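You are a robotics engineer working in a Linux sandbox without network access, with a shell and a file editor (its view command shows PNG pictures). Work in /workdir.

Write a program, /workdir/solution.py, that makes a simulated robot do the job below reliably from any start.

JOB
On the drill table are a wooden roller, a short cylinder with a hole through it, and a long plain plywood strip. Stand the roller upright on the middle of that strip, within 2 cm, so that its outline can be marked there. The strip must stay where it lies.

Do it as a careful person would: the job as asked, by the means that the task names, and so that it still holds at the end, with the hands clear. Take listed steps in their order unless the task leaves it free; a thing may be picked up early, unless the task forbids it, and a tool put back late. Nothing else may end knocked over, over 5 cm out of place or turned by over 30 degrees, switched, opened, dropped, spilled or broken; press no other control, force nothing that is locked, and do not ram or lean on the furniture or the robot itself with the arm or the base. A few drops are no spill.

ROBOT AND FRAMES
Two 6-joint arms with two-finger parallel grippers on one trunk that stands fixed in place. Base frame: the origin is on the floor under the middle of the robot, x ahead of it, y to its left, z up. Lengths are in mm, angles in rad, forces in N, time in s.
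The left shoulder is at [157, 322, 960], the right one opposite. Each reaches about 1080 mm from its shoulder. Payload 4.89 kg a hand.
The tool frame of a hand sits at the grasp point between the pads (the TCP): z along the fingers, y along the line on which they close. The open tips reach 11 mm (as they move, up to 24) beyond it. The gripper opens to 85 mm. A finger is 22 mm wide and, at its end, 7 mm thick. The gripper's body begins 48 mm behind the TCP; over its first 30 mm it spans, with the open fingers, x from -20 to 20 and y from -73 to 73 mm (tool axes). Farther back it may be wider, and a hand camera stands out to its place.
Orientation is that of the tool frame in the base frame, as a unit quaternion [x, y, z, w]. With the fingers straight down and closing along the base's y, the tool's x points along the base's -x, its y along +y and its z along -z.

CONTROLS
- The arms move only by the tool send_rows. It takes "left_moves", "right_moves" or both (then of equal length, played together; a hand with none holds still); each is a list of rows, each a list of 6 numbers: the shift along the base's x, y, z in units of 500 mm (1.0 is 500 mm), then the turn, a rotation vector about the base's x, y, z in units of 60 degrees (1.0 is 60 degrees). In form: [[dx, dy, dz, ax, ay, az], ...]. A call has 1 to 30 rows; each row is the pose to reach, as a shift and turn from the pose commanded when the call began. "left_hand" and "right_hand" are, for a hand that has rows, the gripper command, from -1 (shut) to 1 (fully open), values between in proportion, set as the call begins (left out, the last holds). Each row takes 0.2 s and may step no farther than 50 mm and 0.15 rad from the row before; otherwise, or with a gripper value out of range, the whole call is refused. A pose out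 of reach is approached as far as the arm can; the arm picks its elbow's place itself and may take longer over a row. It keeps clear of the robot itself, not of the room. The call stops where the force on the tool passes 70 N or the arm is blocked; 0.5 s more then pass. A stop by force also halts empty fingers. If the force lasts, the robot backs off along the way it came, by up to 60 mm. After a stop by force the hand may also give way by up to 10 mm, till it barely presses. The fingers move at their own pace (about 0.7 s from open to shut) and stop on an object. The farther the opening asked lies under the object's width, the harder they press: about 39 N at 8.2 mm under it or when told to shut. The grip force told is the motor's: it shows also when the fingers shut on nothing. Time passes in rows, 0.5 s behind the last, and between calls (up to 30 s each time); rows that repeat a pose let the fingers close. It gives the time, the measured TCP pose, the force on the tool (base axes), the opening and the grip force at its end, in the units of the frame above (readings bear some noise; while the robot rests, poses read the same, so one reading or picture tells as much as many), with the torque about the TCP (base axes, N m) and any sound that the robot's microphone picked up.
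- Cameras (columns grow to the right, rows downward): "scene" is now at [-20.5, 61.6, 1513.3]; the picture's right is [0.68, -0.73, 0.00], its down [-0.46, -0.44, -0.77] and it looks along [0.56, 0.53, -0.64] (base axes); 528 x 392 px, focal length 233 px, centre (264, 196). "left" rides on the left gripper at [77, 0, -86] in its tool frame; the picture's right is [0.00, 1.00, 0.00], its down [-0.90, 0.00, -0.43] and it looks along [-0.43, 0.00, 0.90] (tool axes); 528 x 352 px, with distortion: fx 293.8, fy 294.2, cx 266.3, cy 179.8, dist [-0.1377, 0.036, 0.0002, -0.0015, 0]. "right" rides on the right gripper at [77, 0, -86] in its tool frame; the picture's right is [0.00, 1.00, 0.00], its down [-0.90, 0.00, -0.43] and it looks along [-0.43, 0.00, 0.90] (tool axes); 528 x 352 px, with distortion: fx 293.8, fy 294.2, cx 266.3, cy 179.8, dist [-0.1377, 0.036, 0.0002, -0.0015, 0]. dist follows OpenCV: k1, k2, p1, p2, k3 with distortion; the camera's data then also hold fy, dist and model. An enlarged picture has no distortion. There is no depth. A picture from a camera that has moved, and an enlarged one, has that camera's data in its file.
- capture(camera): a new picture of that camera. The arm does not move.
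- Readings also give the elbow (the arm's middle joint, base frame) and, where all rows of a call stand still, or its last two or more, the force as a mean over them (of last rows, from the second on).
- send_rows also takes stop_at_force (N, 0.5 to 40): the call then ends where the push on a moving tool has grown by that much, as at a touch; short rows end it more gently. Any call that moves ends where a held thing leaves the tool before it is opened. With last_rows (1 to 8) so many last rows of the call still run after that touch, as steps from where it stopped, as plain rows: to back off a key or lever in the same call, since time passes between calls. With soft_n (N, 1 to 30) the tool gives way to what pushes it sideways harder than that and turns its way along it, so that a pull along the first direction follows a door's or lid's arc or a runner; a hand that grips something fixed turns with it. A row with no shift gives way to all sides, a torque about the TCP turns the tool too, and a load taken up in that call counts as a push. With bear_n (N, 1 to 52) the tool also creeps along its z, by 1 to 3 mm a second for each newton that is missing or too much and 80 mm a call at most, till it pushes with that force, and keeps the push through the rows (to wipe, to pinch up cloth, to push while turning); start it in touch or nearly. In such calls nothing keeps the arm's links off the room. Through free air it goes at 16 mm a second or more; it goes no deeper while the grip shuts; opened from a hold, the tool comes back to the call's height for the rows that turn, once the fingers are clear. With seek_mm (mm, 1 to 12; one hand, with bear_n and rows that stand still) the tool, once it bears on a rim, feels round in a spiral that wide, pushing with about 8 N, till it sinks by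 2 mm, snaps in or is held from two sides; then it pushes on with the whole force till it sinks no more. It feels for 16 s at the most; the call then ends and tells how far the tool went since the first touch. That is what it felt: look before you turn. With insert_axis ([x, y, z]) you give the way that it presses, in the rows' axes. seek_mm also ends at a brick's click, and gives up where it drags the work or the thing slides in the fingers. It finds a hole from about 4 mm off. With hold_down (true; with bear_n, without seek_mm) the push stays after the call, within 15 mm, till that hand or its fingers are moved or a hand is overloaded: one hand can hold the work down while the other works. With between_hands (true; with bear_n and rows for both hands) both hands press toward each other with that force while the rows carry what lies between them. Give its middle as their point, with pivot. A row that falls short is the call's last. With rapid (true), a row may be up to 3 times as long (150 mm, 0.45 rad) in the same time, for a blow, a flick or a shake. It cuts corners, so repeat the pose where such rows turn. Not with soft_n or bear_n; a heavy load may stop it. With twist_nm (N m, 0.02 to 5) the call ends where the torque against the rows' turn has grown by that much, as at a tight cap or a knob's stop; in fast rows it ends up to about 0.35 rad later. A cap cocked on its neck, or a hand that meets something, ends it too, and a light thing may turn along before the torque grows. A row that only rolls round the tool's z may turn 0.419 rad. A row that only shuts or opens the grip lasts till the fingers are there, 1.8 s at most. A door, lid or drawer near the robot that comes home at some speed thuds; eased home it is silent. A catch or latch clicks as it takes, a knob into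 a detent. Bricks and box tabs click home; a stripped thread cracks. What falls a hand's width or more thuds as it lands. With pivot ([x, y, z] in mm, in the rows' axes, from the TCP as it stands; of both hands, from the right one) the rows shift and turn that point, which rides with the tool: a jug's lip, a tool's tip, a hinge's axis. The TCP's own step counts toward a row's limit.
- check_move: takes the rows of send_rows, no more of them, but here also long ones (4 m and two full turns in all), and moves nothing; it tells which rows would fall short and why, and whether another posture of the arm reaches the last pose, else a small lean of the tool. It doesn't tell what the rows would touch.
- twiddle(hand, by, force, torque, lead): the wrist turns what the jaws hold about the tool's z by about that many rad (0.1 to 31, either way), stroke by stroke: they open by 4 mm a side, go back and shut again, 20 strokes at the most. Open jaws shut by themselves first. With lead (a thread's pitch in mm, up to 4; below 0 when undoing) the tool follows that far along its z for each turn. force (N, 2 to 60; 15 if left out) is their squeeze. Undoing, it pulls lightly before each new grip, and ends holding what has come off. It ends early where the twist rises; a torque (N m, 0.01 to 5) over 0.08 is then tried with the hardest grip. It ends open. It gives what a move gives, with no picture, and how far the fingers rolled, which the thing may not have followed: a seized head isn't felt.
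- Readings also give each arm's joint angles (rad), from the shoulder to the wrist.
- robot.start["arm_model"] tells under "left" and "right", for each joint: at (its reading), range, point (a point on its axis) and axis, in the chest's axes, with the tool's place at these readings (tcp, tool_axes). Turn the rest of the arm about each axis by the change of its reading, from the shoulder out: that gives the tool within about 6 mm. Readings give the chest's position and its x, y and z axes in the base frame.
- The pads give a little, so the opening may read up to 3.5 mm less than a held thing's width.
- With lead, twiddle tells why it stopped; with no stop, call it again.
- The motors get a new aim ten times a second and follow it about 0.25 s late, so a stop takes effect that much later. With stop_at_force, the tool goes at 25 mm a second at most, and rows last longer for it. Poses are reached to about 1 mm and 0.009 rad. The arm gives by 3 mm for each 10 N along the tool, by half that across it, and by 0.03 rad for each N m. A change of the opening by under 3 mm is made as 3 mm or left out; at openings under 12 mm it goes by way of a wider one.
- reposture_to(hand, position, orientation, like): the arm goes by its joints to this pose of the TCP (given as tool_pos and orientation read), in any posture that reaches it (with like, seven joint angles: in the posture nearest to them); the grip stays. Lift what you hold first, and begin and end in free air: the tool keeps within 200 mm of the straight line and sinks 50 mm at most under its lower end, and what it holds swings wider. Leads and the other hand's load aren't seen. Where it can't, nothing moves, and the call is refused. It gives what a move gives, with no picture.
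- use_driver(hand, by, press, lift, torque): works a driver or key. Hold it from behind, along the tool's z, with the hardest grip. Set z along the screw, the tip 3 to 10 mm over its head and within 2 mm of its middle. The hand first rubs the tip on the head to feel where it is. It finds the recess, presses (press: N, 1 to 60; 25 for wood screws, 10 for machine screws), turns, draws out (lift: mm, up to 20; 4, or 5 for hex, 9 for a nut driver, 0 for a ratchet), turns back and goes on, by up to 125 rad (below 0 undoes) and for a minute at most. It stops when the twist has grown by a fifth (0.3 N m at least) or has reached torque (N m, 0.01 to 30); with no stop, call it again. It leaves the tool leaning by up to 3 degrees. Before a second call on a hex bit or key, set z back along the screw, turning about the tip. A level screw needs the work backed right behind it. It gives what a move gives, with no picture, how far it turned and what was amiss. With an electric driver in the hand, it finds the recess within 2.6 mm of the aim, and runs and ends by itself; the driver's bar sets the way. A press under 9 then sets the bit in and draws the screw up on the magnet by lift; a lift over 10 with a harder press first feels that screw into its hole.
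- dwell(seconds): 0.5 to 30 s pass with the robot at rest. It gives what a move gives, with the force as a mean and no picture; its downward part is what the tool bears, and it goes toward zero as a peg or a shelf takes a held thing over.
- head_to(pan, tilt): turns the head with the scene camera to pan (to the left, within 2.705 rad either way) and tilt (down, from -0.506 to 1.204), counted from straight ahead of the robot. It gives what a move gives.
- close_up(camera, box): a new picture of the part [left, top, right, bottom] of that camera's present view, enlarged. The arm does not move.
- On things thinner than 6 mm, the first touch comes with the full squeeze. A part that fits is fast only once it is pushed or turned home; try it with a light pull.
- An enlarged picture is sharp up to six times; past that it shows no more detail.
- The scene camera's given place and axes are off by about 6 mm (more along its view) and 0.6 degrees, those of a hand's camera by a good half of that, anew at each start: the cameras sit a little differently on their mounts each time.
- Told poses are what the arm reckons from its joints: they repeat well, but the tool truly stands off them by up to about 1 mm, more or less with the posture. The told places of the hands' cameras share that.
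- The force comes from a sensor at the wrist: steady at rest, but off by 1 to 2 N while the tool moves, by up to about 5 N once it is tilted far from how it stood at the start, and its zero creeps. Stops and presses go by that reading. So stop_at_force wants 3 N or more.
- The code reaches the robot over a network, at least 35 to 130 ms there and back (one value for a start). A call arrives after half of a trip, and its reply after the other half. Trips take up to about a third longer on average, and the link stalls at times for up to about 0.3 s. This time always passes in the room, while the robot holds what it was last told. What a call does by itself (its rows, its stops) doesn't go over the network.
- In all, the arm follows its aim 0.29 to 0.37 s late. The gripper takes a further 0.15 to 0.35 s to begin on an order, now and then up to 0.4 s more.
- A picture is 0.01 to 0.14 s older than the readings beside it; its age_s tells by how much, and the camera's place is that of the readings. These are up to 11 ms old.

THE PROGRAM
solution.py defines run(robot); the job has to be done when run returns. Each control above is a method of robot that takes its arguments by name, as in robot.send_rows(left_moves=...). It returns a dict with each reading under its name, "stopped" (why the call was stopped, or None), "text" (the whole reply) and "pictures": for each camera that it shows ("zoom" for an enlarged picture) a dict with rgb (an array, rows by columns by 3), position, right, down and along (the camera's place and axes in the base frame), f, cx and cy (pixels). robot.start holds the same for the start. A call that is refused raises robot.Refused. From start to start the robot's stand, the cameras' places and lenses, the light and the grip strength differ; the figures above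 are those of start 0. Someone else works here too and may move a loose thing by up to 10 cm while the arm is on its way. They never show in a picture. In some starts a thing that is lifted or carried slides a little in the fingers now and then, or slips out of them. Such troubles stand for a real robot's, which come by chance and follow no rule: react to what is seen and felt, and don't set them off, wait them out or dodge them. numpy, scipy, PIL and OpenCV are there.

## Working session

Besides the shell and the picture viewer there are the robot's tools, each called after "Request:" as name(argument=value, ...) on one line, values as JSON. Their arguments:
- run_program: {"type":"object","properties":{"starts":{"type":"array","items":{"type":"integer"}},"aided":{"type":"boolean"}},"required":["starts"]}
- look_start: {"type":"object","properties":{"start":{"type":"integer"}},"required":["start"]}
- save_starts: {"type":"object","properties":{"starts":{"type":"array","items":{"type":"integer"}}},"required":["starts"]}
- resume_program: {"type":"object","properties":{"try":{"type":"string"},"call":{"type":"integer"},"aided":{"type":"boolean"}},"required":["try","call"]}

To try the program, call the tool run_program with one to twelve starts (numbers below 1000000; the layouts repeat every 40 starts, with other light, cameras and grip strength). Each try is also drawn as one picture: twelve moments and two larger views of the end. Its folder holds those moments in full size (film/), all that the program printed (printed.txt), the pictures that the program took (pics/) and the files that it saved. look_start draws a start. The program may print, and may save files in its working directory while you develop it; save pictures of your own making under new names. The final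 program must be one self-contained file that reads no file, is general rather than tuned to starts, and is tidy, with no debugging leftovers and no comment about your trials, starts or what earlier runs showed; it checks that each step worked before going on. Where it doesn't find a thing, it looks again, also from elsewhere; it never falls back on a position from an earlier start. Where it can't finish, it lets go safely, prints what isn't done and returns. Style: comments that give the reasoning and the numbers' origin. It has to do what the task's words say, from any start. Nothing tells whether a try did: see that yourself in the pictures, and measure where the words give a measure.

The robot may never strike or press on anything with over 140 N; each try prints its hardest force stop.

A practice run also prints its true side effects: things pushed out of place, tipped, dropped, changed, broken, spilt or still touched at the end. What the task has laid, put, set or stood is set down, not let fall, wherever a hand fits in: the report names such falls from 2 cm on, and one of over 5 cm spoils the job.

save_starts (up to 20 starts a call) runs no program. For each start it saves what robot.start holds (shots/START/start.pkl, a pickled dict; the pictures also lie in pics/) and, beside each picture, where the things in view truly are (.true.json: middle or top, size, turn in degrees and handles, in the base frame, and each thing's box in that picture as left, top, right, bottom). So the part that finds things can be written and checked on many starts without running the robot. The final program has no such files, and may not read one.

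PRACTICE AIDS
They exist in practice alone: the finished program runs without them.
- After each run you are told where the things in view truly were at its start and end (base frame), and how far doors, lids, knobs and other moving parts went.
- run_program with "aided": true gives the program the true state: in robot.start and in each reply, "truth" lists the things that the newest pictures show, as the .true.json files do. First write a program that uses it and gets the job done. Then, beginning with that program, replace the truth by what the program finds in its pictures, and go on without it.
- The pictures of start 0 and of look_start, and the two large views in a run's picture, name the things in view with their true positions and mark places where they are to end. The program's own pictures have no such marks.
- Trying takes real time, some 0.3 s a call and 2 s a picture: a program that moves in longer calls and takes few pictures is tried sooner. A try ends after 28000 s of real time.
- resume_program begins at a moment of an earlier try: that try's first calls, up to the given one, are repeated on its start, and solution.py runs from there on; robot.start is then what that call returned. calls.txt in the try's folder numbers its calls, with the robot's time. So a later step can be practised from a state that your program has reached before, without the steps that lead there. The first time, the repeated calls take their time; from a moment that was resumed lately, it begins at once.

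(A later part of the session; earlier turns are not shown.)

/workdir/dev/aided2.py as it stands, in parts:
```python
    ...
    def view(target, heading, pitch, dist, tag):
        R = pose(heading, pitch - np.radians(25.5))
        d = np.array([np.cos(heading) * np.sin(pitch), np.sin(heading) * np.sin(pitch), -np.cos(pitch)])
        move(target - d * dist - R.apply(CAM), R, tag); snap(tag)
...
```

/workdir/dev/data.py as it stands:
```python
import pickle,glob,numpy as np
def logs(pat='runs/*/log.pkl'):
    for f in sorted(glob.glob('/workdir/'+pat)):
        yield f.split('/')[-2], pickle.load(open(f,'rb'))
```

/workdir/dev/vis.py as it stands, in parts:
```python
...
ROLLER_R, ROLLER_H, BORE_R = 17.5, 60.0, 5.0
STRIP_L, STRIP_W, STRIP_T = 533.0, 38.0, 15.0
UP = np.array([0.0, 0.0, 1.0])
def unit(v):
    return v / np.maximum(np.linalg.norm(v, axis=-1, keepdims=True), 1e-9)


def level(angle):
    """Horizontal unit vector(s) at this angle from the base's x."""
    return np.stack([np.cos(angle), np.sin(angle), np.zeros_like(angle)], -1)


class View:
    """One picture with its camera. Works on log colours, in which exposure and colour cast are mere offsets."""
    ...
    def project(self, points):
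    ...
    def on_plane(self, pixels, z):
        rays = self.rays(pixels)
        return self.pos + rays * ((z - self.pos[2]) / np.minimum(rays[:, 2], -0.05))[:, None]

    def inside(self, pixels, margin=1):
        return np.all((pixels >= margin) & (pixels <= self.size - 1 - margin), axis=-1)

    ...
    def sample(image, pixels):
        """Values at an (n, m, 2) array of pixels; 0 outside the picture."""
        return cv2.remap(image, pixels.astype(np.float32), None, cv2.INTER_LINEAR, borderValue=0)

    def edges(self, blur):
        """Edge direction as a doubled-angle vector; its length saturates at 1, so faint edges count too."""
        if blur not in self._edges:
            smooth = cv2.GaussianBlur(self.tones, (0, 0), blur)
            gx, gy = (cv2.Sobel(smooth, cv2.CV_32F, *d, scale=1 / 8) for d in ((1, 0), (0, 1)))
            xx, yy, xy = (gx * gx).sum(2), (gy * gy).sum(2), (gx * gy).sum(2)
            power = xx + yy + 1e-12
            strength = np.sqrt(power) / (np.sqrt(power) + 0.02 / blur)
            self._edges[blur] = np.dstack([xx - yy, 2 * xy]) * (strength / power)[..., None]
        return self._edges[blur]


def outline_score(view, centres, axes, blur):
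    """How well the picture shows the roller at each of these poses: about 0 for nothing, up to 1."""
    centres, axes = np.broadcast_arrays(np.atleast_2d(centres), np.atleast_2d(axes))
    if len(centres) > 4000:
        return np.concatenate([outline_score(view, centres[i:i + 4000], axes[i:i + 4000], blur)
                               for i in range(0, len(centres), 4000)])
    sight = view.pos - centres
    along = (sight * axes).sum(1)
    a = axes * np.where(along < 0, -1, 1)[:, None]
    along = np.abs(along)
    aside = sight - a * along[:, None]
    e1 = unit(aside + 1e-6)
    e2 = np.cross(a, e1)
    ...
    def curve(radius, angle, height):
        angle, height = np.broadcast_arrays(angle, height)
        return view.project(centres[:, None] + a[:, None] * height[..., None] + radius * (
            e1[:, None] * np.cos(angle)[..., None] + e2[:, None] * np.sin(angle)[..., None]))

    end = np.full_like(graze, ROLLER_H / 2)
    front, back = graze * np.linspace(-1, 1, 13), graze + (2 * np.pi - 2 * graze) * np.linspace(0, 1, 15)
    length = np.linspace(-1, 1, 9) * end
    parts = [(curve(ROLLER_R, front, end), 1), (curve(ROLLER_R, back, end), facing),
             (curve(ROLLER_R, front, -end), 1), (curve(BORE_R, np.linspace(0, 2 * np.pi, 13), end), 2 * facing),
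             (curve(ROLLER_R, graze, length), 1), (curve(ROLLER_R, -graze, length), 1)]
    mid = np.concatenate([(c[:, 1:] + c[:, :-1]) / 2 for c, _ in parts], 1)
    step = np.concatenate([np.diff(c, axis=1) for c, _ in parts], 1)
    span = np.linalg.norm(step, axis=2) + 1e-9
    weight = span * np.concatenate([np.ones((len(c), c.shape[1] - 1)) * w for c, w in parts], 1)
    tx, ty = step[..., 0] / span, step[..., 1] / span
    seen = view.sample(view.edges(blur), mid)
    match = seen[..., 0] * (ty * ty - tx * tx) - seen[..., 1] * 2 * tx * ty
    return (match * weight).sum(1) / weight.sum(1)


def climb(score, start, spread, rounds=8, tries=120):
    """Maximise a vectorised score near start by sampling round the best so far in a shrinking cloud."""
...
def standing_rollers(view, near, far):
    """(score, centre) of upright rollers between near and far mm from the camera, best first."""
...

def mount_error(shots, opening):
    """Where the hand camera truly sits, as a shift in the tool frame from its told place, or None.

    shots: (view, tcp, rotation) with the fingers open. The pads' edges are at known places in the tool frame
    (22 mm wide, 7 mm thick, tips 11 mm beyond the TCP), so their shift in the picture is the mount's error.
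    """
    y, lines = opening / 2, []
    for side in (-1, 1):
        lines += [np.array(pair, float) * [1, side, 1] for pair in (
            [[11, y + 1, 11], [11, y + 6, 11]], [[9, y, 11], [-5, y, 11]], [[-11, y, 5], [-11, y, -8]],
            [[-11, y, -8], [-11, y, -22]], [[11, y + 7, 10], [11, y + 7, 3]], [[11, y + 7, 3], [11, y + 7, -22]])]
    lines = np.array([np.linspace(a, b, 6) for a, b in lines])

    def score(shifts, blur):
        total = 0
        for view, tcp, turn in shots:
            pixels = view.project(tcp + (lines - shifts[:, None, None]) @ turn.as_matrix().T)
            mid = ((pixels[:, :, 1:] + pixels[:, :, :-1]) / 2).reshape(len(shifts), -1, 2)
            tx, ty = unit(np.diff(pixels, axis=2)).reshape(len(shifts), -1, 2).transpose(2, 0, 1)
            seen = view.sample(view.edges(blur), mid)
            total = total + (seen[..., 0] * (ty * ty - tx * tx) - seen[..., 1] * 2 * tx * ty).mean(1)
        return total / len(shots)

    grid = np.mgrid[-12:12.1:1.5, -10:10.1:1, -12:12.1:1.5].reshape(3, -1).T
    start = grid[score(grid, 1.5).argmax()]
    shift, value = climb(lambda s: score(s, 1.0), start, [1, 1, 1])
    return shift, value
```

View /workdir/pics/a.png

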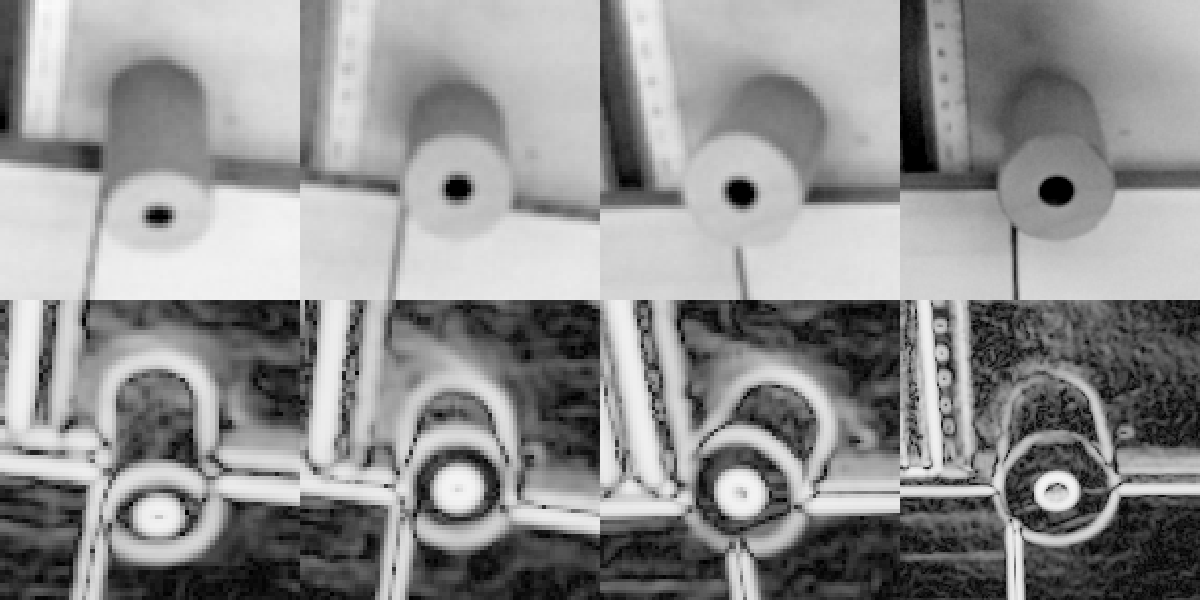

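```bash
cd /workdir; python3 - <<'E'
s=open('dev/vis.py').read()
s=s.replace("""            strength = np.sqrt(power) / (np.sqrt(power) + 0.02 / blur)
""","""            strength = np.sqrt(power) / (np.sqrt(power) + 0.02 / blur)
            strength *= (power / cv2.dilate(power, np.ones((3, 3), np.uint8))) ** THIN
""")
s=s.replace("UP = np","THIN = 0.5\nUP = np")
a=s.index("    y, lines = opening / 2")
s=s[:a]+'''    view, tcp, turn = shot
    y, lines = opening / 2, []
    for side in (-1, 1):
        lines += [np.array(pair, float)[::side] * [1, side, 1] for pair in (
            [[11, y + 7, 3], [11, y + 7, 10]], [[11, y + 6, 11], [11, y + 1, 11]], [[9, y, 11], [-5, y, 11]],
            [[-11, y, 5], [-11, y, -8]], [[-11, y, -8], [-11, y, -22]])]
    lines = np.array([np.linspace(a, b, 6) for a, b in lines])
    smooth = cv2.GaussianBlur(np.exp(view.light), (0, 0), 1.0)

    def score(shifts):
        pixels = view.project(tcp + (lines - shifts[:, None, None]) @ turn.as_matrix().T)
        mid = ((pixels[:, :, 1:] + pixels[:, :, :-1]) / 2).reshape(len(shifts), -1, 2)
        outward = unit(np.diff(pixels, axis=2)).reshape(len(shifts), -1, 2)[..., ::-1] * [-1.5, 1.5]
        outer, inner = view.sample(smooth, mid + outward), view.sample(smooth, mid - outward)
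        return np.tanh((outer - inner) / 100).mean(1)

    grid = np.mgrid[-12:12.1:1.5, -10:10.1:1, -15:15.1:1.5].reshape(3, -1).T
    return climb(score, grid[score(grid).argmax()], [1, 1, 1])
'''
s=s.replace("def mount_error(shots, opening)","def mount_error(shot, opening)")
open('dev/vis.py','w').write(s)
E
cat > dev/t3.py <<'E'
import sys,time; sys.path.insert(0,'dev')
from data import *; import vis; from vis import *
from scipy.spatial.transform import Rotation as Rot
np.set_printoptions(precision=1,suppress=True,linewidth=200)
def shot(e):
    h=e['cam']; return View(e['pic']),np.array(e['read'][h+'_tool_pos']),Rot.from_quat(e['read'][h+'_orientation'])
for thin in (0.5,1,2):
  vis.THIN=thin
  allres=[];sc=[]
  for n,L in logs():
    E={t:[e for e in L if e['tag']==t][0] for t in ('v1','v2','v3','pre')}
    S={t:shot(e) for t,e in E.items()}
    w=E['v1']['read'][E['v1']['cam']+'_width']
    d,val=mount_error(S['pre'],w)
    if thin==0.5: print(n,d,round(val,2),*[(np.round(x[0]-d,1),round(float(x[1]),2)) for x in [mount_error(S[t],w) for t in ('v1','v2','v3')]])
    out=[]
    for t in S:
        v,p,R=S[t]; v.pos=v.pos+R.apply(d)
        c=np.array(E[t]['truth']['wooden roller']['centre'])
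        F=standing_rollers(v,*( (110,300) if t=='pre' else (280,600))); f=F[0]
        ray=unit(c-v.pos); err=f[1]-c
        sc.append([f[0],max([0]+[s for s,p in F[1:] if np.linalg.norm(np.cross(p-f[1],ray))>15])])
        out+=[100*(err@ray)/np.linalg.norm(c-v.pos), err@v.axes[0], err@np.cross(ray,v.axes[0])]
    c=np.array(E['v1']['truth']['wooden roller']['centre'])
    b,s=climb(lambda x:sum(outline_score(S[t][0],x,UP,1.0) for t in ('v1','v2','v3'))/3,c,[3,3,3])
    out+=list(S['v3'][2].inv().apply(b-c))
    allres.append(out)
  print(thin,100*np.min(sc,0),100*np.mean(sc,0),100*np.max(sc,0));print(np.mean(allres,0)); print(np.std(allres,0))
E
python3 dev/t3.py | sed 's/array//g'
```

```text
003_start0 [ 1.4 -1.4 -1.1] 0.6 (([  9.6,   5.9, -13.5]), 0.22) (([0.1, 0.4, 0.1]), 0.28) (([0.3, 0.1, 0. ]), 0.22)
003_start1 [ 0.8 -1.6  1.6] 0.56 (([-6.7,  2.5, -1.4]), 0.19) (([-0.4, -0.4, -1.9]), 0.19) (([ 1.4, -1.1, -0.8]), 0.19)
003_start2 [ 4.6 -4.4  3.6] 0.55 (([-7.7,  3.1, -2.9]), 0.21) (([ 3.8, -2.7, -7.5]), 0.2) (([-0.3, -0.3,  0.2]), 0.23)
003_start3 [ 5.1  3.1 -5.4] 0.7 (([ 3.7,  2.9, -7.3]), 0.28) (([ 0.3,  0.3, -1.4]), 0.44) (([-0.2, -0.1, -0.1]), 0.28)
003_start5 [-2.2 -1.6  4. ] 0.53 (([-2.6,  0.7, -2.6]), 0.23) (([ 7.7, -0.6, -9.2]), 0.2) (([ 7. , -0.2, -8.9]), 0.17)
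004_start10 [-1.3  0.3 -8.3] 0.76 (([ 0.5, -0.8, -4.7]), 0.26) (([-0.2,  0.4,  0.4]), 0.32) (([-0.4,  0.4,  0. ]), 0.36)
004_start11 [-4.4 -0.2  3. ] 0.7 (([-1.2, -0.5, -1.6]), 0.3) (([-0. ,  0.2, -2.7]), 0.28) (([-0.2, -0.5, -0.1]), 0.29)
004_start12 [0.6 2.5 1.3] 0.7 (([  7.3,   4.4, -10.2]), 0.29) (([ 0.9,  0.2, -0.8]), 0.4) (([-0.5, -0.3,  2. ]), 0.27)
004_start13 [-2.3  1.8  4.5] 0.66 (([-5.1,  1.7, -3.6]), 0.24) (([ 3.4, -1.6, -6.8]), 0.22) (([ 3.5, -1.9, -3.4]), 0.23)
004_start3 [ 4.8  3.3 -5.3] 0.72 (([ 4. ,  2.7, -7.4]), 0.28) (([ 0.6, -0.2, -1.3]), 0.43) (([ 0.3, -0.4, -0.7]), 0.27)
004_start4 [ 1.5  5.3 -4.1] 0.71 (([-13.9,   5.3,  13.5]), 0.26) (([  7.7,   1. , -11.6]), 0.2) (([ -8.9, -16. , -10.7]), 0.26)
004_start6 [-3.   1.5  8.5] 0.55 (([  9.7,   5.9, -16.6]), 0.21) (([ 1.2,  1.6, -0.2]), 0.28) (([ 4.1, -2.2, -5. ]), 0.2)
004_start7 [-1.6  1.6  1.1] 0.71 (([ 3.1, -2.9, -4.1]), 0.24) (([-0.5, -0.4, -1.3]), 0.26) (([-0.5, -0.6,  0.4]), 0.33)
004_start8 [ 4.   0.6 -3.9] 0.66 (([-4.1,  0.5, -1.3]), 0.22) (([ 3.5, -2.4, -4.1]), 0.25) (([-0.5, -0.6, -0.3]), 0.28)
004_start9 [-1.5 -2.7  0.6] 0.68 (([ 3.2,  2.6, -5.9]), 0.28) (([ 1.2,  0.7, -1.9]), 0.39) (([-0.3, -0.1,  0.5]), 0.34)
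0.5 [57.3 19.2] [65.6 30.8] [73.  41.4]
[ 2.4  0.5 -1.2  2.7  0.3 -1.2  2.  -0.8 -1.   1.4  0.1 -1.3  0.8  0.4  2.1]
[0.6 1.6 1.2 0.7 1.5 1.1 0.6 1.3 1.  0.8 0.6 0.5 1.1 1.4 0.9]
1 [52.  17.4] [60.1 27.2] [68.1 41.7]
[ 2.4  0.4 -1.2  2.3  0.3 -1.2  1.7 -0.6 -1.   1.3  0.1 -1.3  0.8  0.4  2.1]
[0.6 1.6 1.2 0.7 1.4 1.1 0.6 1.3 1.  0.6 0.6 0.5 1.1 1.3 0.8]
2 [43.9 14.6] [51.9 22.9] [60.1 31.6]
[ 2.4  0.4 -1.3  2.2  0.3 -1.2  1.5 -0.5 -1.   1.2  0.1 -1.3  0.8  0.3  2.3]
[0.7 1.6 1.2 0.8 1.4 1.1 0.7 1.4 1.1 0.5 0.6 0.5 1.1 1.3 0.9]
```

```bash
cd /workdir; python3 - <<'E'
s=open('dev/vis.py').read()
s=s.replace("strength *= (power / cv2.dilate(power, np.ones((3, 3), np.uint8))) ** THIN","strength *= np.sqrt(power / cv2.dilate(power, np.ones((3, 3), np.uint8)))").replace("THIN = 0.5\n","")
s+='''

def long_directions(view, around):
    """The commonest directions of long level edges near a point, as angles from the base's x."""
    grey = np.clip((view.light - 3) * 95, 0, 255).astype(np.uint8)
    lines = cv2.createLineSegmentDetector().detect(grey)[0]
    if lines is None:
        return []
    ends = view.on_plane(lines.reshape(-1, 2), around[2]).reshape(-1, 2, 3)
    step = ends[:, 1] - ends[:, 0]
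    angle, length = np.arctan2(step[:, 1], step[:, 0]), np.linalg.norm(step, axis=1)
    weight = np.minimum(length, 300) ** 2 * (length > 60) * (np.linalg.norm(ends.mean(1) - around, axis=1) < 400)
    off = (angle[None] - angle[:, None] + np.pi / 2) % np.pi - np.pi / 2
    found = []
    while weight.any() and len(found) < 3:
        votes = (np.abs(off) < 0.02) * weight
        i = votes.sum(1).argmax()
        found.append(angle[i] + votes[i] @ off[i] / votes[i].sum())
        weight = weight * (np.abs(off[i]) > 0.05)
    return found


def step_up(view, points, towards):
    """How much brighter it is just beyond the points than just before them, squashed to -1..1."""
    beyond, before = view.project(points + towards), view.project(points - towards)
    rise = view.sample(view.light, beyond) - view.sample(view.light, before)
    return np.tanh(rise / 0.15) * (view.inside(beyond) & view.inside(before))


def find_strip(views, around, table_z):
    """The strip as (middle of its top, heading across it away from the cameras, length, score), or None."""
    u, v = np.arange(-550, 551, 10.0), np.arange(-250, 300, STRIP_W / 20)
    best = (0, None)
    for angle in long_directions(views[-1], np.r_[around[:2], table_z]):
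        heading = angle + np.pi / 2 * np.sign(level(angle + np.pi / 2) @ views[-1].axes[2])
        across, along = level(heading), level(heading - np.pi / 2)
        for z in table_z + np.arange(STRIP_T - 6, 70, 3):
            grid = np.r_[around[:2], z] + v[:, None, None] * across + u[:, None] * along
            rise = np.mean([step_up(view, grid, 2 * across) for view in views], 0)
            both = ndimage.uniform_filter1d(np.minimum(rise[:-20], -rise[20:]), int(STRIP_L / 10), 1, mode='constant')
            i, j = np.unravel_index(both.argmax(), both.shape)
            if both[i, j] > best[0]:
                best = (both[i, j], grid[i + 10, j], heading)
    return None if best[1] is None else fit_strip(views, *best[1:]) + (best[0],)


def fit_strip(views, middle, heading):
    def sides(p):
        across, along = level(heading + p[:, 2:]), level(heading + p[:, 2:] - np.pi / 2)
        spine = middle + across * p[:, :1, None] + UP * p[:, 1:2, None] + along * np.linspace(-0.42, 0.42, 40)[:, None] * STRIP_L
        return np.mean([side * step_up(view, spine - side * across * STRIP_W / 2, 1.2 * across).mean(1)
                        for view in views for side in (1, -1)], 0)

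    (shift, rise, turn), score = climb(sides, np.zeros(3), [2, 2, 0.005])
    middle, heading = middle + level(heading) * shift + UP * rise, heading + turn
    across, along = level(heading), level(heading - np.pi / 2)
    u = np.arange(-0.8, 0.8, 1 / STRIP_L) * STRIP_L
    front = (middle - across * STRIP_W / 2 + u[:, None] * along)[None]
    edge = np.mean([step_up(view, front, 2.5 * across)[0] for view in views], 0)
    face = front + np.array([3, 6, 9, 12, 15])[:, None, None] * across
    cut = np.mean([step_up(view, face, 3 * along).mean(0) for view in views], 0)
    run = np.cumsum(np.clip(edge, 0, 0.6) - 0.25) / 25
    gain = (cut - run)[:, None] + (run - cut)[None] - np.abs(u[None] - u[:, None] - STRIP_L) / 100
    i, j = np.unravel_index(gain.argmax(), gain.shape)
    fit_strip.dbg = (u, edge, cut)
    return middle + along * (u[i] + u[j]) / 2, heading, u[j] - u[i], score, cut[i], -cut[j]


def roller_in_hand(shot):
    """(centre in the tool frame, lean about the closing line, score): flat pads allow no other motion."""
    view, tcp, turn = shot

    def score(p, blur):
        axes = np.c_[np.sin(p[:, 3]), np.zeros(len(p)), np.cos(p[:, 3])]
        return outline_score(view, tcp + turn.apply(p[:, :3]), turn.apply(axes), blur)

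    grid = np.mgrid[-30:30.1:2, 0:1, -15:55.1:2.5, -1.5:1.6:0.1].reshape(4, -1).T
    values = score(grid, 2.5)
    fits = []
    for _ in range(4):
        start = grid[values.argmax()]
        fits.append(climb(lambda p: score(p, 1.5), start, [1.5, 0.7, 1.5, 0.05]))
        values[np.linalg.norm((grid - start) * [1, 1, 1, 30], axis=1) < 8] = -1
    roller_in_hand.dbg = fits
    pose, value = max(fits, key=lambda f: f[1])
    return pose[:3], pose[3], value
'''
open('dev/vis.py','w').write(s)
E
cat > dev/t5.py <<'E'
import sys,time; sys.path.insert(0,'dev')
from data import *; import vis; from vis import *
from scipy.spatial.transform import Rotation as Rot
np.set_printoptions(precision=1,suppress=True,linewidth=200)
def shot(e):
    h=e['cam']; return View(e['pic']),np.array(e['read'][h+'_tool_pos']),Rot.from_quat(e['read'][h+'_orientation'])
for n,L in logs():
    E={t:[e for e in L if e['tag']==t][0] for t in ('v1','v2','v3','pre')}
    S={t:shot(e) for t,e in E.items()}
    d,val=mount_error(S['pre'],85.1)
    T=E['v1']['truth']; sp=np.array(T['plywood strip']['centre'])+[0,0,7.5]; h=np.radians(T['plywood strip']['yaw']+90)
    ro=np.array(T['wooden roller']['centre'])
    fr=np.array([level(h-np.pi/2),level(h),UP])
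    t0=time.time()
    r=find_strip([S['v1'][0],S['v2'][0]],ro,825); t0=time.time()-t0
    for v,p,R in S.values(): v.pos=v.pos+R.apply(d)
    r2=fit_strip([S[t][0] for t in ('v1','v2','v3')],r[0],r[1])
    r3=fit_strip([S[t][0] for t in ('v2','v3')],r[0],r[1])
    print(n,*[f'{fr@(x[0]-sp)} {np.degrees(x[1]-h):.1f} L{x[2]:.0f} {100*np.array(x[3:])} |' for x in (r,r2,r3)],round(t0,1))
E
python3 dev/t5.py
cat > dev/t6.py <<'E'
import sys,time; sys.path.insert(0,'dev')
from data import *; import vis; from vis import *
from scipy.spatial.transform import Rotation as Rot
np.set_printoptions(precision=1,suppress=True,linewidth=200)
def shot(e):
    h=e['cam']; return View(e['pic']),np.array(e['read'][h+'_tool_pos']),Rot.from_quat(e['read'][h+'_orientation'])
for n,L in logs():
    d,val=mount_error(shot([e for e in L if e['tag']=='pre'][0]),85.1)
    o=[]
    for e in L:
        if e['tag'] in ('down','lift','carry','carry0','carry2') or (e['tag']=='set' and '003' in n):
            s=shot(e); s[0].pos=s[0].pos+s[2].apply(d); t0=time.time()
            c,lean,val=roller_in_hand(s); t=e['truth']['wooden roller']; t0=time.time()-t0
            o.append(f"{e['tag']} {c-s[2].inv().apply(np.array(t['centre'])-s[1])} {np.degrees(lean):.0f}/{t['tilt']} s{val*100:.0f}")
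    print(n,*o,sep=' | ')
print(t0)
E
python3 dev/t6.py
```

```text
003_start0 [-4.3  0.3 -1. ] 0.1 L531 [ 93.6 100.   78.3  93.3] | [-3.2 -0.7 -1.6] 0.1 L533 [ 94.1 100.   73.3] | [-2.7  0.1 -2.6] 0.1 L536 [95.9 99.9 81.7] | 0.5
003_start1 [-9.5 -0.5  0.5] 0.3 L534 [ 95.9 100.   92.1  93.3] | [-6.9 -1.8 -0.2] 0.2 L532 [ 96.  100.   86.5] | [-7.4  0.5 -3.3] 0.3 L537 [96.8 99.7 91.8] | 0.5
003_start2 [-9.   3.1  3. ] 0.2 L534 [ 91.7 100.   77.3  91.3] | [-3.9 -0.7 -0.8] 0.2 L533 [92.7 99.8 74.8] | [-2.9 -2.3  1.6] 0.2 L531 [94.9 99.8 82.2] | 0.5
003_start3 [ 5.2 -2.9 -0.5] -0.0 L525 [94.  99.6 80.5 90.4] | [ 0.3 -1.1 -2.9] -0.0 L533 [ 92.3 100.   85.2] | [ 0.3 -4.6  2. ] -0.0 L527 [ 93.6 100.   91.2] | 0.5
003_start5 [-3.4 -1.9  2.3] 0.4 L534 [ 89.9 100.   83.7  84.6] | [-1.3 -0.9  1.5] 0.3 L531 [88.4 99.9 81.8] | [-1.3 -2.9  4. ] 0.3 L527 [89.  99.8 82. ] | 0.5
004_start10 [-4.1 -2.7 -9.1] -0.2 L533 [96.2 99.6 81.4 92.2] | [-4.5 -3.7 -0.7] -0.1 L532 [97.9 99.9 82. ] | [-4.5  1.5 -6.9] -0.1 L540 [ 96.9 100.   87.3] | 0.5
004_start11 [-2.7 -3.1  0.7] 0.2 L536 [ 93.1 100.   85.7  90.7] | [-2.1 -1.8  2.7] 0.2 L530 [94.8 99.9 88.7] | [42.9 -6.5  9.3] 0.3 L604 [ 95.9 100.   87.5] | 0.5
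004_start12 [ 1.6 -0.9  1.2] 0.2 L533 [ 94.7 100.   81.1  94. ] | [-1.3 -0.1  0. ] 0.2 L533 [94.  99.9 79.4] | [-2.3 -1.7  2.2] 0.2 L529 [94.8 99.7 84.8] | 0.5
004_start13 [-0.8 -1.1 -0.4] 0.2 L537 [ 98.5 100.   94.7  97.1] | [-2.2 -0.9 -1.1] 0.3 L532 [ 98.2 100.   92.7] | [-1.7 -0.1 -2.2] 0.3 L535 [ 98.5 100.   94.4] | 0.5
004_start3 [ 5.6 -2.9 -0.6] -0.0 L524 [ 93.9 100.   80.1  90.6] | [ 0.7 -1.7 -2.1] -0.0 L533 [ 91.6 100.   85.7] | [ 0.2 -6.2  4.4] -0.0 L524 [93.2 99.9 88.8] | 0.5
004_start4 [7.1 1.  0.2] -0.2 L527 [92.3 99.9 87.3 87. ] | [ 0.7 -0.3  1.5] -0.2 L530 [91.3 99.7 89.5] | [ 0.7  6.  -6.9] -0.1 L542 [ 93.2 100.   81.2] | 0.4
004_start6 [-2.2  0.1 -1. ] -0.1 L542 [ 96.  100.   96.3  93.7] | [-2.6 -1.3 -1.6] -0.1 L532 [ 94.5 100.   91.3] | [-1.6  3.  -7.6] -0.1 L540 [ 95.8 100.   97.2] | 0.5
004_start7 [-3.7 -3.4  0.8] -0.3 L533 [93.5 99.4 70.1 94.4] | [-4.6 -3.3  1.7] -0.4 L531 [94.5 99.2 76.2] | [-3.6 -5.9  5.3] -0.3 L525 [96.6 99.7 81. ] | 0.5
004_start8 [-4.5 -1.   0.7] -0.3 L529 [94.4 98.9 87.5 91.3] | [-5.4 -0.5 -1.9] -0.3 L535 [ 94.9 100.   89.9] | [-4.9 -0.2 -2.4] -0.3 L536 [ 96.  100.   95.9] | 0.5
004_start9 [-7.5 -0.2 -3.8] -0.0 L536 [94.4 99.6 89.3 96.2] | [-3.4 -1.  -2.8] -0.0 L535 [95.3 99.9 86.5] | [-3.4 -2.  -1.4] 0.0 L533 [96.6 99.9 94.6] | 0.5
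003_start0 | down [-10.9 -48.  -14.7] -43/0 s26 | lift [-72.4 -49.1  -5.4] 58/0 s30 | carry [-184.    30.2   -5.7] 50/0 s30
003_start1 | down [-0.2  0.6  2.8] 1/0 s63 | lift [-0.8  1.1  3.7] 1/0 s61 | carry [-1.4  0.6  3.6] 1/0 s59 | set [-0.9  0.4  3.2] 1/0 s61
003_start2 | down [0.4 0.5 2.8] 3/0 s60 | lift [-1.3  0.5  4.1] 1/0 s54 | carry [-1.2  0.1  4.5] 2/0 s53 | set [-1.6  1.1  4.3] 2/0 s52
003_start3 | down [-0.3 -0.7  4.4] 1/0 s67 | lift [-1.2 -0.2  5.8] 13/11 s65 | carry [0.7 0.  0.7] 68/72 s66 | set [ 1.4  0.  -1. ] 69/80 s67
003_start5 | down [-0.6  0.3  3.1] 1/0 s57 | lift [-1.7  0.3  3.9] 3/2 s57 | carry [-1.6 -0.6  3.1] 3/1 s60 | set [-1.7  0.1  3.1] 3/1 s61
004_start10 | down [-0.7  0.2  2.9] 2/0 s68 | carry0 [-1.1 -0.1  3.9] 2/0 s60 | carry2 [-0.9  0.7  3.3] 2/0 s62
004_start11 | down [-1.   1.1  3.3] 1/0 s61 | carry0 [-2.2 -0.1  4.6] 2/1 s54 | carry2 [-1.3  0.7  4.1] 1/1 s53
004_start12 | down [0.8 0.7 3. ] 3/0 s57 | carry0 [-5.3  0.9  9.4] 4/0 s48 | carry2 [-1.7  0.1  4.3] 2/0 s54
004_start13 | down [-1.1 -0.7  1.6] 1/0 s54 | carry0 [-2.8 -0.6  4.2] 2/0 s50 | carry2 [-7.6 -0.2 31.9] 40/0 s48
004_start3 | down [ 0.  -0.7  3.8] 1/0 s65 | carry0 [-0.7  0.2  4.4] 1/1 s59 | carry2 [-1.3 -0.1  4.8] 1/0 s63
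004_start4 | down [ 1.3 -0.   2.6] 2/0 s61 | carry0 [-1.3  0.2  4. ] 1/0 s59 | carry2 [-1.3  0.   3.3] 1/0 s64
004_start6 | down [1.3 0.2 2.9] 3/0 s49 | carry0 [-0.7  0.4  3. ] 1/0 s49 | carry2 [-0.5  0.1  2.9] 1/0 s50
004_start7 | down [-0.2  1.   2.5] 1/0 s60 | carry0 [-2.5  1.   3.9] 2/0 s53 | carry2 [-1.6  0.5  4. ] 2/0 s56
004_start8 | down [-1.1 -0.1  3.2] 2/0 s61 | carry0 [-1.7  0.3  3.8] 2/1 s58 | carry2 [-19.4  -0.1  45.8] 42/1 s51
004_start9 | down [-1.  -0.3  3.4] 2/0 s63 | carry0 [-2.1 -0.6  4.4] 2/0 s52 | carry2 [-2.2  0.5  4. ] 2/0 s55
0.25052976608276367
```

```bash
cd /workdir; cat > dev/look2.py <<'E'
import sys; sys.path.insert(0,'dev')
from data import *
import cv2
ims=[]
for n,L in logs():
    if n in ('004_start8','004_start13','004_start12'):
        for t in ('down','carry0','carry1','carry2','set'):
            ims.append([e for e in L if e['tag']==t][0]['pic']['rgb'][130:,170:360])
cv2.imwrite('pics/a.png',cv2.resize(np.vstack([np.hstack(ims[i:i+5]) for i in (0,5,10)]),None,fx=1.4,fy=1.4)[...,::-1])
E
python3 dev/look2.py
```

```text
(no output)
```

View /workdir/pics/a.png

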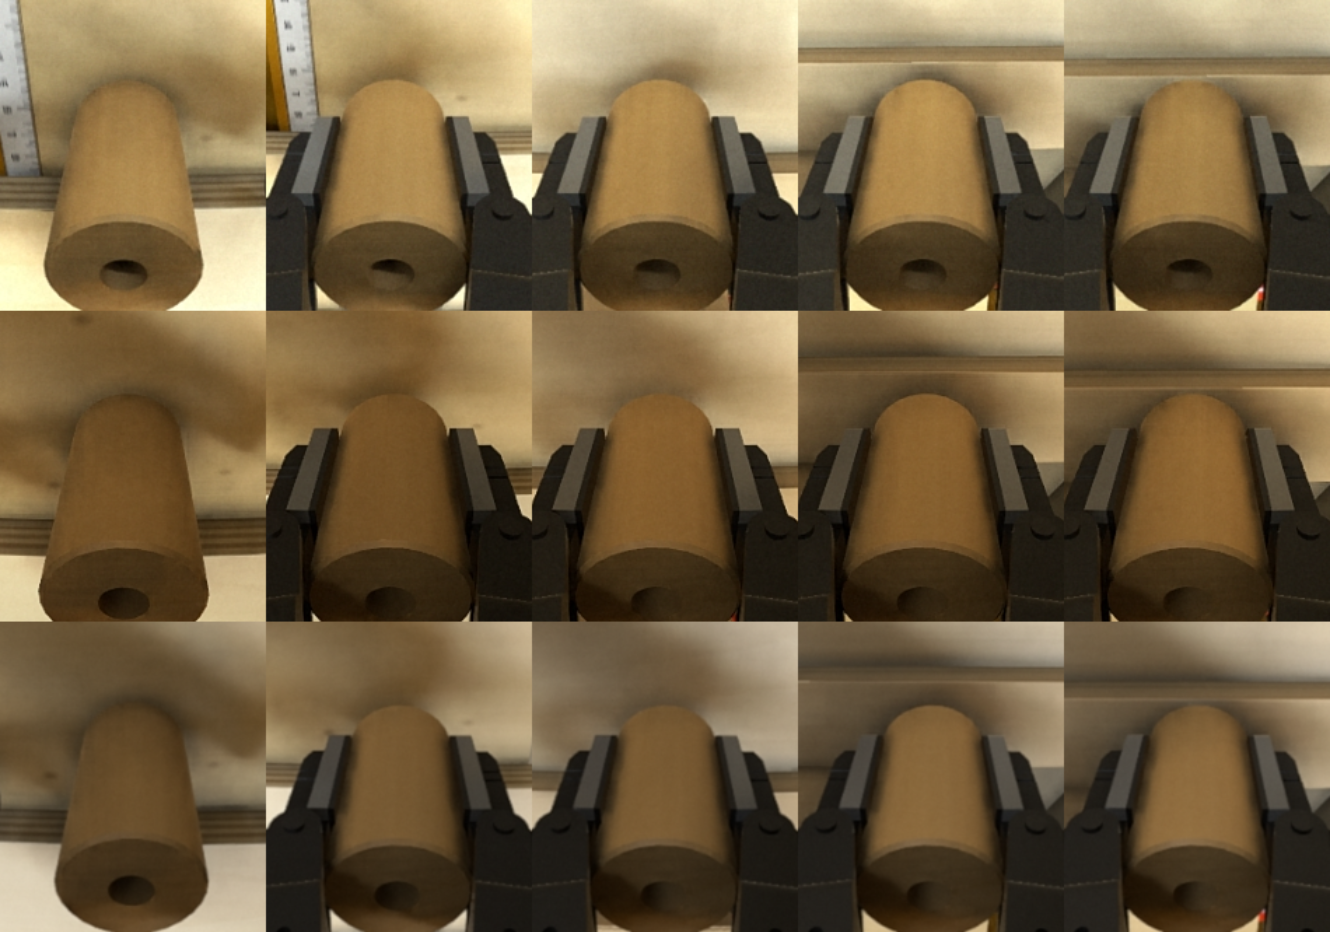

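```bash
cd /workdir; python3 - <<'E'
s=open('dev/vis.py').read()
s=s.replace("def outline_score(view, centres, axes, blur):","def outline_score(view, centres, axes, blur, sides=1.0):")
s=s.replace("axes[i:i + 4000], blur)","axes[i:i + 4000], blur, sides)")
s=s.replace("""    parts = [(curve(ROLLER_R, front, end), 1), (curve(ROLLER_R, back, end), facing),
             (curve(ROLLER_R, front, -end), 1), (curve(BORE_R, np.linspace(0, 2 * np.pi, 13), end), 2 * facing),
             (curve(ROLLER_R, graze, length), 1), (curve(ROLLER_R, -graze, length), 1)]
""","""    rim = ROLLER_R - BEVEL
    parts = [(curve(rim, front, end), 1), (curve(rim, back, end), facing),
             (curve(rim, front, -end), 1), (curve(BORE_R, np.linspace(0, 2 * np.pi, 13), end), 2 * facing),
             (curve(ROLLER_R, graze, length), sides), (curve(ROLLER_R, -graze, length), sides)]
""")
s=s.replace("""    return (match * weight).sum(1) / weight.sum(1)
""","""    barrel = [view.sample(view.tones, curve(ROLLER_R, graze * k, 0.7 * length)) for k in (-0.4, 0, 0.4)]
    uneven = np.mean([np.linalg.norm(np.diff(b, axis=1), axis=2).max(1) for b in barrel], 0)
    return (match * weight).sum(1) / weight.sum(1) - PEN * np.clip(uneven - 0.1, 0, 0.3)
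""")
s=s.replace("UP = np","BEVEL=1.0\nPEN=0.8\nSIDES=0.3\nUP = np")
s=s.replace("turn.apply(axes), blur)","turn.apply(axes), blur, SIDES)")
open('dev/vis.py','w').write(s)
E
cat > dev/t6.py <<'E'
import sys,time; sys.path.insert(0,'dev')
from data import *; import vis; from vis import *
from scipy.spatial.transform import Rotation as Rot
np.set_printoptions(precision=1,suppress=True,linewidth=200)
def shot(e):
    h=e['cam']; return View(e['pic']),np.array(e['read'][h+'_tool_pos']),Rot.from_quat(e['read'][h+'_orientation'])
D=[]
for n,L in logs():
    if n=='003_start0': continue
    d,val=mount_error(shot([e for e in L if e['tag']=='pre'][0]),85.1)
    for e in L:
        if e['tag'] in ('lift','carry','carry0','carry1','carry2') or (e['tag']=='set' and '003' in n):
            s=shot(e); s[0].pos=s[0].pos+s[2].apply(d); D.append((n,e,s))
for vis.BEVEL,vis.PEN,vis.SIDES in ((1,0.8,0.3),(1,0.8,0.1),(0.7,1.2,0.3),(1.3,0.8,0.3)):
    R=[]
    for n,e,s in D:
            c,lean,val=roller_in_hand(s); t=e['truth']['wooden roller']
            err=c-s[2].inv().apply(np.array(t['centre'])-s[1])
            oth=max([0]+[v for p,v in roller_in_hand.dbg if np.linalg.norm(p[:3]-c)>10 or abs(p[3]-lean)>.25])
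            R.append([*err,abs(np.degrees(lean))-t['tilt'],val*100,(val-oth)*100])
            if np.abs(err).max()>5 or t['tilt']>5: print('  ',n,e['tag'],np.array(R[-1]),t['tilt'])
    print(vis.BEVEL,vis.PEN,vis.SIDES,np.mean(R,0),np.std(R,0),np.min(R,0))
E
python3 dev/t6.py; sed -i 's/for thin in (0.5,1,2):/for thin in (1,):/' dev/t3.py; python3 dev/t3.py
```

```text
   003_start3 lift [ 1.9  0.1  1.5  0.6 71.5 71.5] 11
   003_start3 carry [ 1.1 -0.  -0.2 -3.5 51.9 10.3] 72
   003_start3 set [ 1.8  0.1  1.7 -7.4 49.2 10.2] 80
   004_start13 carry1 [-33.9  -2.4  56.   40.1  52.    9.7] 0
   004_start13 carry2 [-23.9   1.4  46.5  39.8  48.5   4.9] 0
   004_start6 carry0 [-33.5  -0.3  57.1  40.4  50.2   8.6] 0
   004_start6 carry1 [-33.1  -1.8  57.3  40.7  50.5   2.8] 0
   004_start6 carry2 [-33.4  -0.4  56.7  40.5  50.8   1.7] 0
   004_start8 carry1 [-37.3  -1.4  62.2  40.9  55.1   7. ] 1
   004_start8 carry2 [-22.1  -0.5  48.5  41.   53.7  10.9] 1
   004_start9 carry0 [-25.3  -3.   55.   42.7  46.1   2.3] 0
   004_start9 carry1 [-24.1  -1.9  53.7  42.9  49.5  14.2] 0
1 0.8 0.3 [-5.4 -0.1 12.7  8.8 56.9 17.7] [12.9  0.9 22.1 16.9  5.9 17.3] [-37.3  -3.   -0.2  -7.4  46.1   1.3]
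   003_start3 lift [ 1.9  0.1  1.5  0.7 74.  74. ] 11
   003_start3 carry [ 1.  -0.1 -0.2 -4.  52.7  8.1] 72
   003_start3 set [ 1.7  0.1  1.9 -7.5 50.8  5.9] 80
   004_start11 carry2 [-23.8   2.5  54.6  42.7  55.7   1.7] 1
   004_start12 carry0 [-21.1   0.8  48.7  42.2  43.6   1.1] 0
   004_start12 carry1 [-21.6   3.3  49.1  42.2  56.1   3.8] 0
   004_start12 carry2 [-24.2   0.7  52.1  42.6  59.1  17.4] 0
   004_start13 carry1 [-34.5  -1.7  56.6  40.3  59.2  14.9] 0
   004_start13 carry2 [-26.3  -0.7  49.   40.5  52.7   4.5] 0
   004_start6 carry0 [-33.7  -0.5  57.5  40.9  59.1  14.4] 0
   004_start6 carry1 [-33.1  -1.1  57.5  41.   60.8   7.6] 0
   004_start6 carry2 [-25.8   2.5  50.   40.8  57.1  57.1] 0
   004_start7 carry2 [-21.6   1.1  48.4  42.5  60.7   4. ] 0
   004_start8 carry1 [-37.4  -0.9  62.6  41.5  61.2  11.3] 1
   004_start8 carry2 [-28.9  -0.1  55.2  41.5  57.7  57.7] 1
   004_start9 carry0 [-24.8  -2.8  54.3  43.5  49.6   4.4] 0
   004_start9 carry1 [-22.6   4.2  51.9  43.8  55.7  18.2] 0
   004_start9 carry2 [-25.4  -1.   54.3  43.8  55.1  11.6] 0
1 0.8 0.1 [-8.8  0.3 19.8 14.9 58.5 17.3] [13.9  1.2 25.2 20.2  5.5 16.2] [-37.4  -2.8  -0.2  -7.5  43.6   1.1]
   003_start3 lift [ 0.8  0.   3.1  1.2 71.5 71.5] 11
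   003_start3 carry [ 1.  -0.   0.  -3.2 45.5  4.5] 72
   003_start3 set [-3.1 -1.5 31.7  8.1 38.7  0. ] 80
   004_start13 carry1 [-34.1  -2.1  55.7  40.4  51.7   9.9] 0
   004_start13 carry2 [-24.2   1.3  46.8  39.8  48.2   4.6] 0
   004_start6 carry0 [-33.8  -0.2  57.4  40.4  50.    3.9] 0
   004_start6 carry1 [-33.3  -1.6  57.5  40.6  50.3   2.8] 0
   004_start6 carry2 [-25.6   2.5  49.6  40.4  49.3   1.7] 0
   004_start8 carry2 [-23.1  -1.   49.6  41.2  53.6  11.2] 1
   004_start9 carry1 [-24.3  -1.7  54.   43.1  49.5  14.2] 0
0.7 1.2 0.3 [-4.6  0.  11.3  7.5 55.9 15. ] [10.8  0.8 19.2 15.   6.3 14.5] [-34.1  -2.1   0.   -3.2  38.7   0. ]
   003_start3 lift [ 3.   0.2  0.1  0.2 71.6 71.6] 11
   003_start3 carry [ 1.1 -0.  -0.4 -4.1 51.   8.9] 72
   003_start3 set [ 2.1  0.1  1.3 -6.9 49.7 11.9] 80
   004_start12 carry0 [-4.7  0.6 10.6  5.1 43.4  2.9] 0
   004_start13 carry1 [-33.9  -2.1  55.7  39.4  52.1   8.7] 0
   004_start13 carry2 [-23.5   1.3  46.3  39.9  49.    5. ] 0
   004_start6 carry0 [-32.9  -0.2  56.6  40.4  50.5   8.8] 0
   004_start6 carry1 [-32.6  -1.9  56.8  40.4  50.6   2.8] 0
   004_start6 carry2 [-32.7  -0.7  56.1  40.5  50.9   1.4] 0
   004_start8 carry1 [-26.9  -2.9  52.4  40.8  48.5  48.5] 1
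   004_start8 carry2 [-21.9  -0.5  48.4  41.   53.8  10.7] 1
   004_start9 carry1 [-23.   -0.3  52.6  42.9  49.   13.6] 0
1.3 0.8 0.3 [-4.  -0.  10.7  7.7 57.1 17.6] [12.1  0.8 20.7 16.1  6.3 16.6] [-33.9  -2.9  -0.4  -6.9  43.4   0.5]
1 [54.2 19. ] [64.1 30.7] [70.1 47.1]
[ 0.4  0.4 -1.5 -0.7  0.3 -1.5 -1.2  2.  -1.3 -1.1 -0.3 -1.3  1.4  0.6  1. ]
[0.5 1.6 1.2 0.9 1.3 1.1 0.6 1.3 1.  0.8 1.  0.4 1.1 1.2 0.8]
```

```bash
cd /workdir; python3 - <<'E'
s=open('dev/vis.py').read()
s=s.replace("""        return outline_score(view, tcp + turn.apply(p[:, :3]), turn.apply(axes), blur, SIDES)
""","""        spine = p[:, None, :3] + axes[:, None] * np.linspace(-0.5, 0.5, 13)[:, None] * ROLLER_H
        held = ((np.abs(spine[..., 0]) < 13) & (np.abs(spine[..., 2] - 3) < 23)).any(1)
        return outline_score(view, tcp + turn.apply(p[:, :3]), turn.apply(axes), blur, SIDES) - ~held
""").replace("BEVEL=1.0","BEVEL=0.8")
open('dev/vis.py','w').write(s)
E
sed -i 's/in ((1,0.8,0.3).*/in ((.8,0.8,0.3),(.8,0.8,0.6),(.8,0.4,0.3),(.8,0.4,1)):/' dev/t6.py; python3 dev/t6.py
```

```text
   003_start3 lift [ 2.7  0.   0.5  0.2 67.9 19.7] 11
   003_start3 carry [ 1.  -0.1 -0.  -3.5 52.4 52.4] 72
   003_start3 set [ 1.8  0.1  1.9 -7.  48.8 12. ] 80
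0.8 0.8 0.3 [ 0.6  0.1  1.8  0.3 56.1 27.2] [ 0.6  0.4  0.6  1.4  5.9 19.3] [-0.4 -0.9 -0.  -7.  45.3  6. ]
   003_start3 lift [ 2.7  0.   0.5  0.2 65.4 20.6] 11
   003_start3 carry [ 0.9 -0.   0.1 -3.5 51.6 51.6] 72
   003_start3 set [  2.    0.1  -1.9 -10.1  47.8  47.8] 80
0.8 0.8 0.6 [ 0.5  0.1  1.8  0.3 57.  30.7] [ 0.6  0.4  0.8  1.8  5.4 21.3] [ -0.5  -0.8  -1.9 -10.1  47.2   5.9]
   003_start3 lift [ 2.7  0.   0.5  0.2 67.9 30.2] 11
   003_start3 carry [ 1.  -0.1 -0.1 -3.7 59.4 59.4] 72
   003_start3 set [  2.    0.1  -1.9 -10.7  58.3  11.3] 80
0.8 0.4 0.3 [ 0.6  0.1  1.7  0.3 56.5 20. ] [ 0.6  0.4  0.8  1.9  5.8 14.6] [ -0.4  -0.9  -1.9 -10.7  45.3   6. ]
   003_start3 lift [ 2.8  0.   0.4  0.3 62.8 21.8] 11
   003_start3 carry [ 1.  -0.   0.1 -3.4 58.2  7.1] 72
   003_start3 set [  1.9   0.1  -1.9 -10.4  57.   57. ] 80
0.8 0.4 1 [ 0.5  0.1  1.9  0.3 58.4 27.6] [ 0.6  0.4  0.9  1.8  4.7 20.5] [ -0.6  -1.   -1.9 -10.4  49.3   5.8]
```

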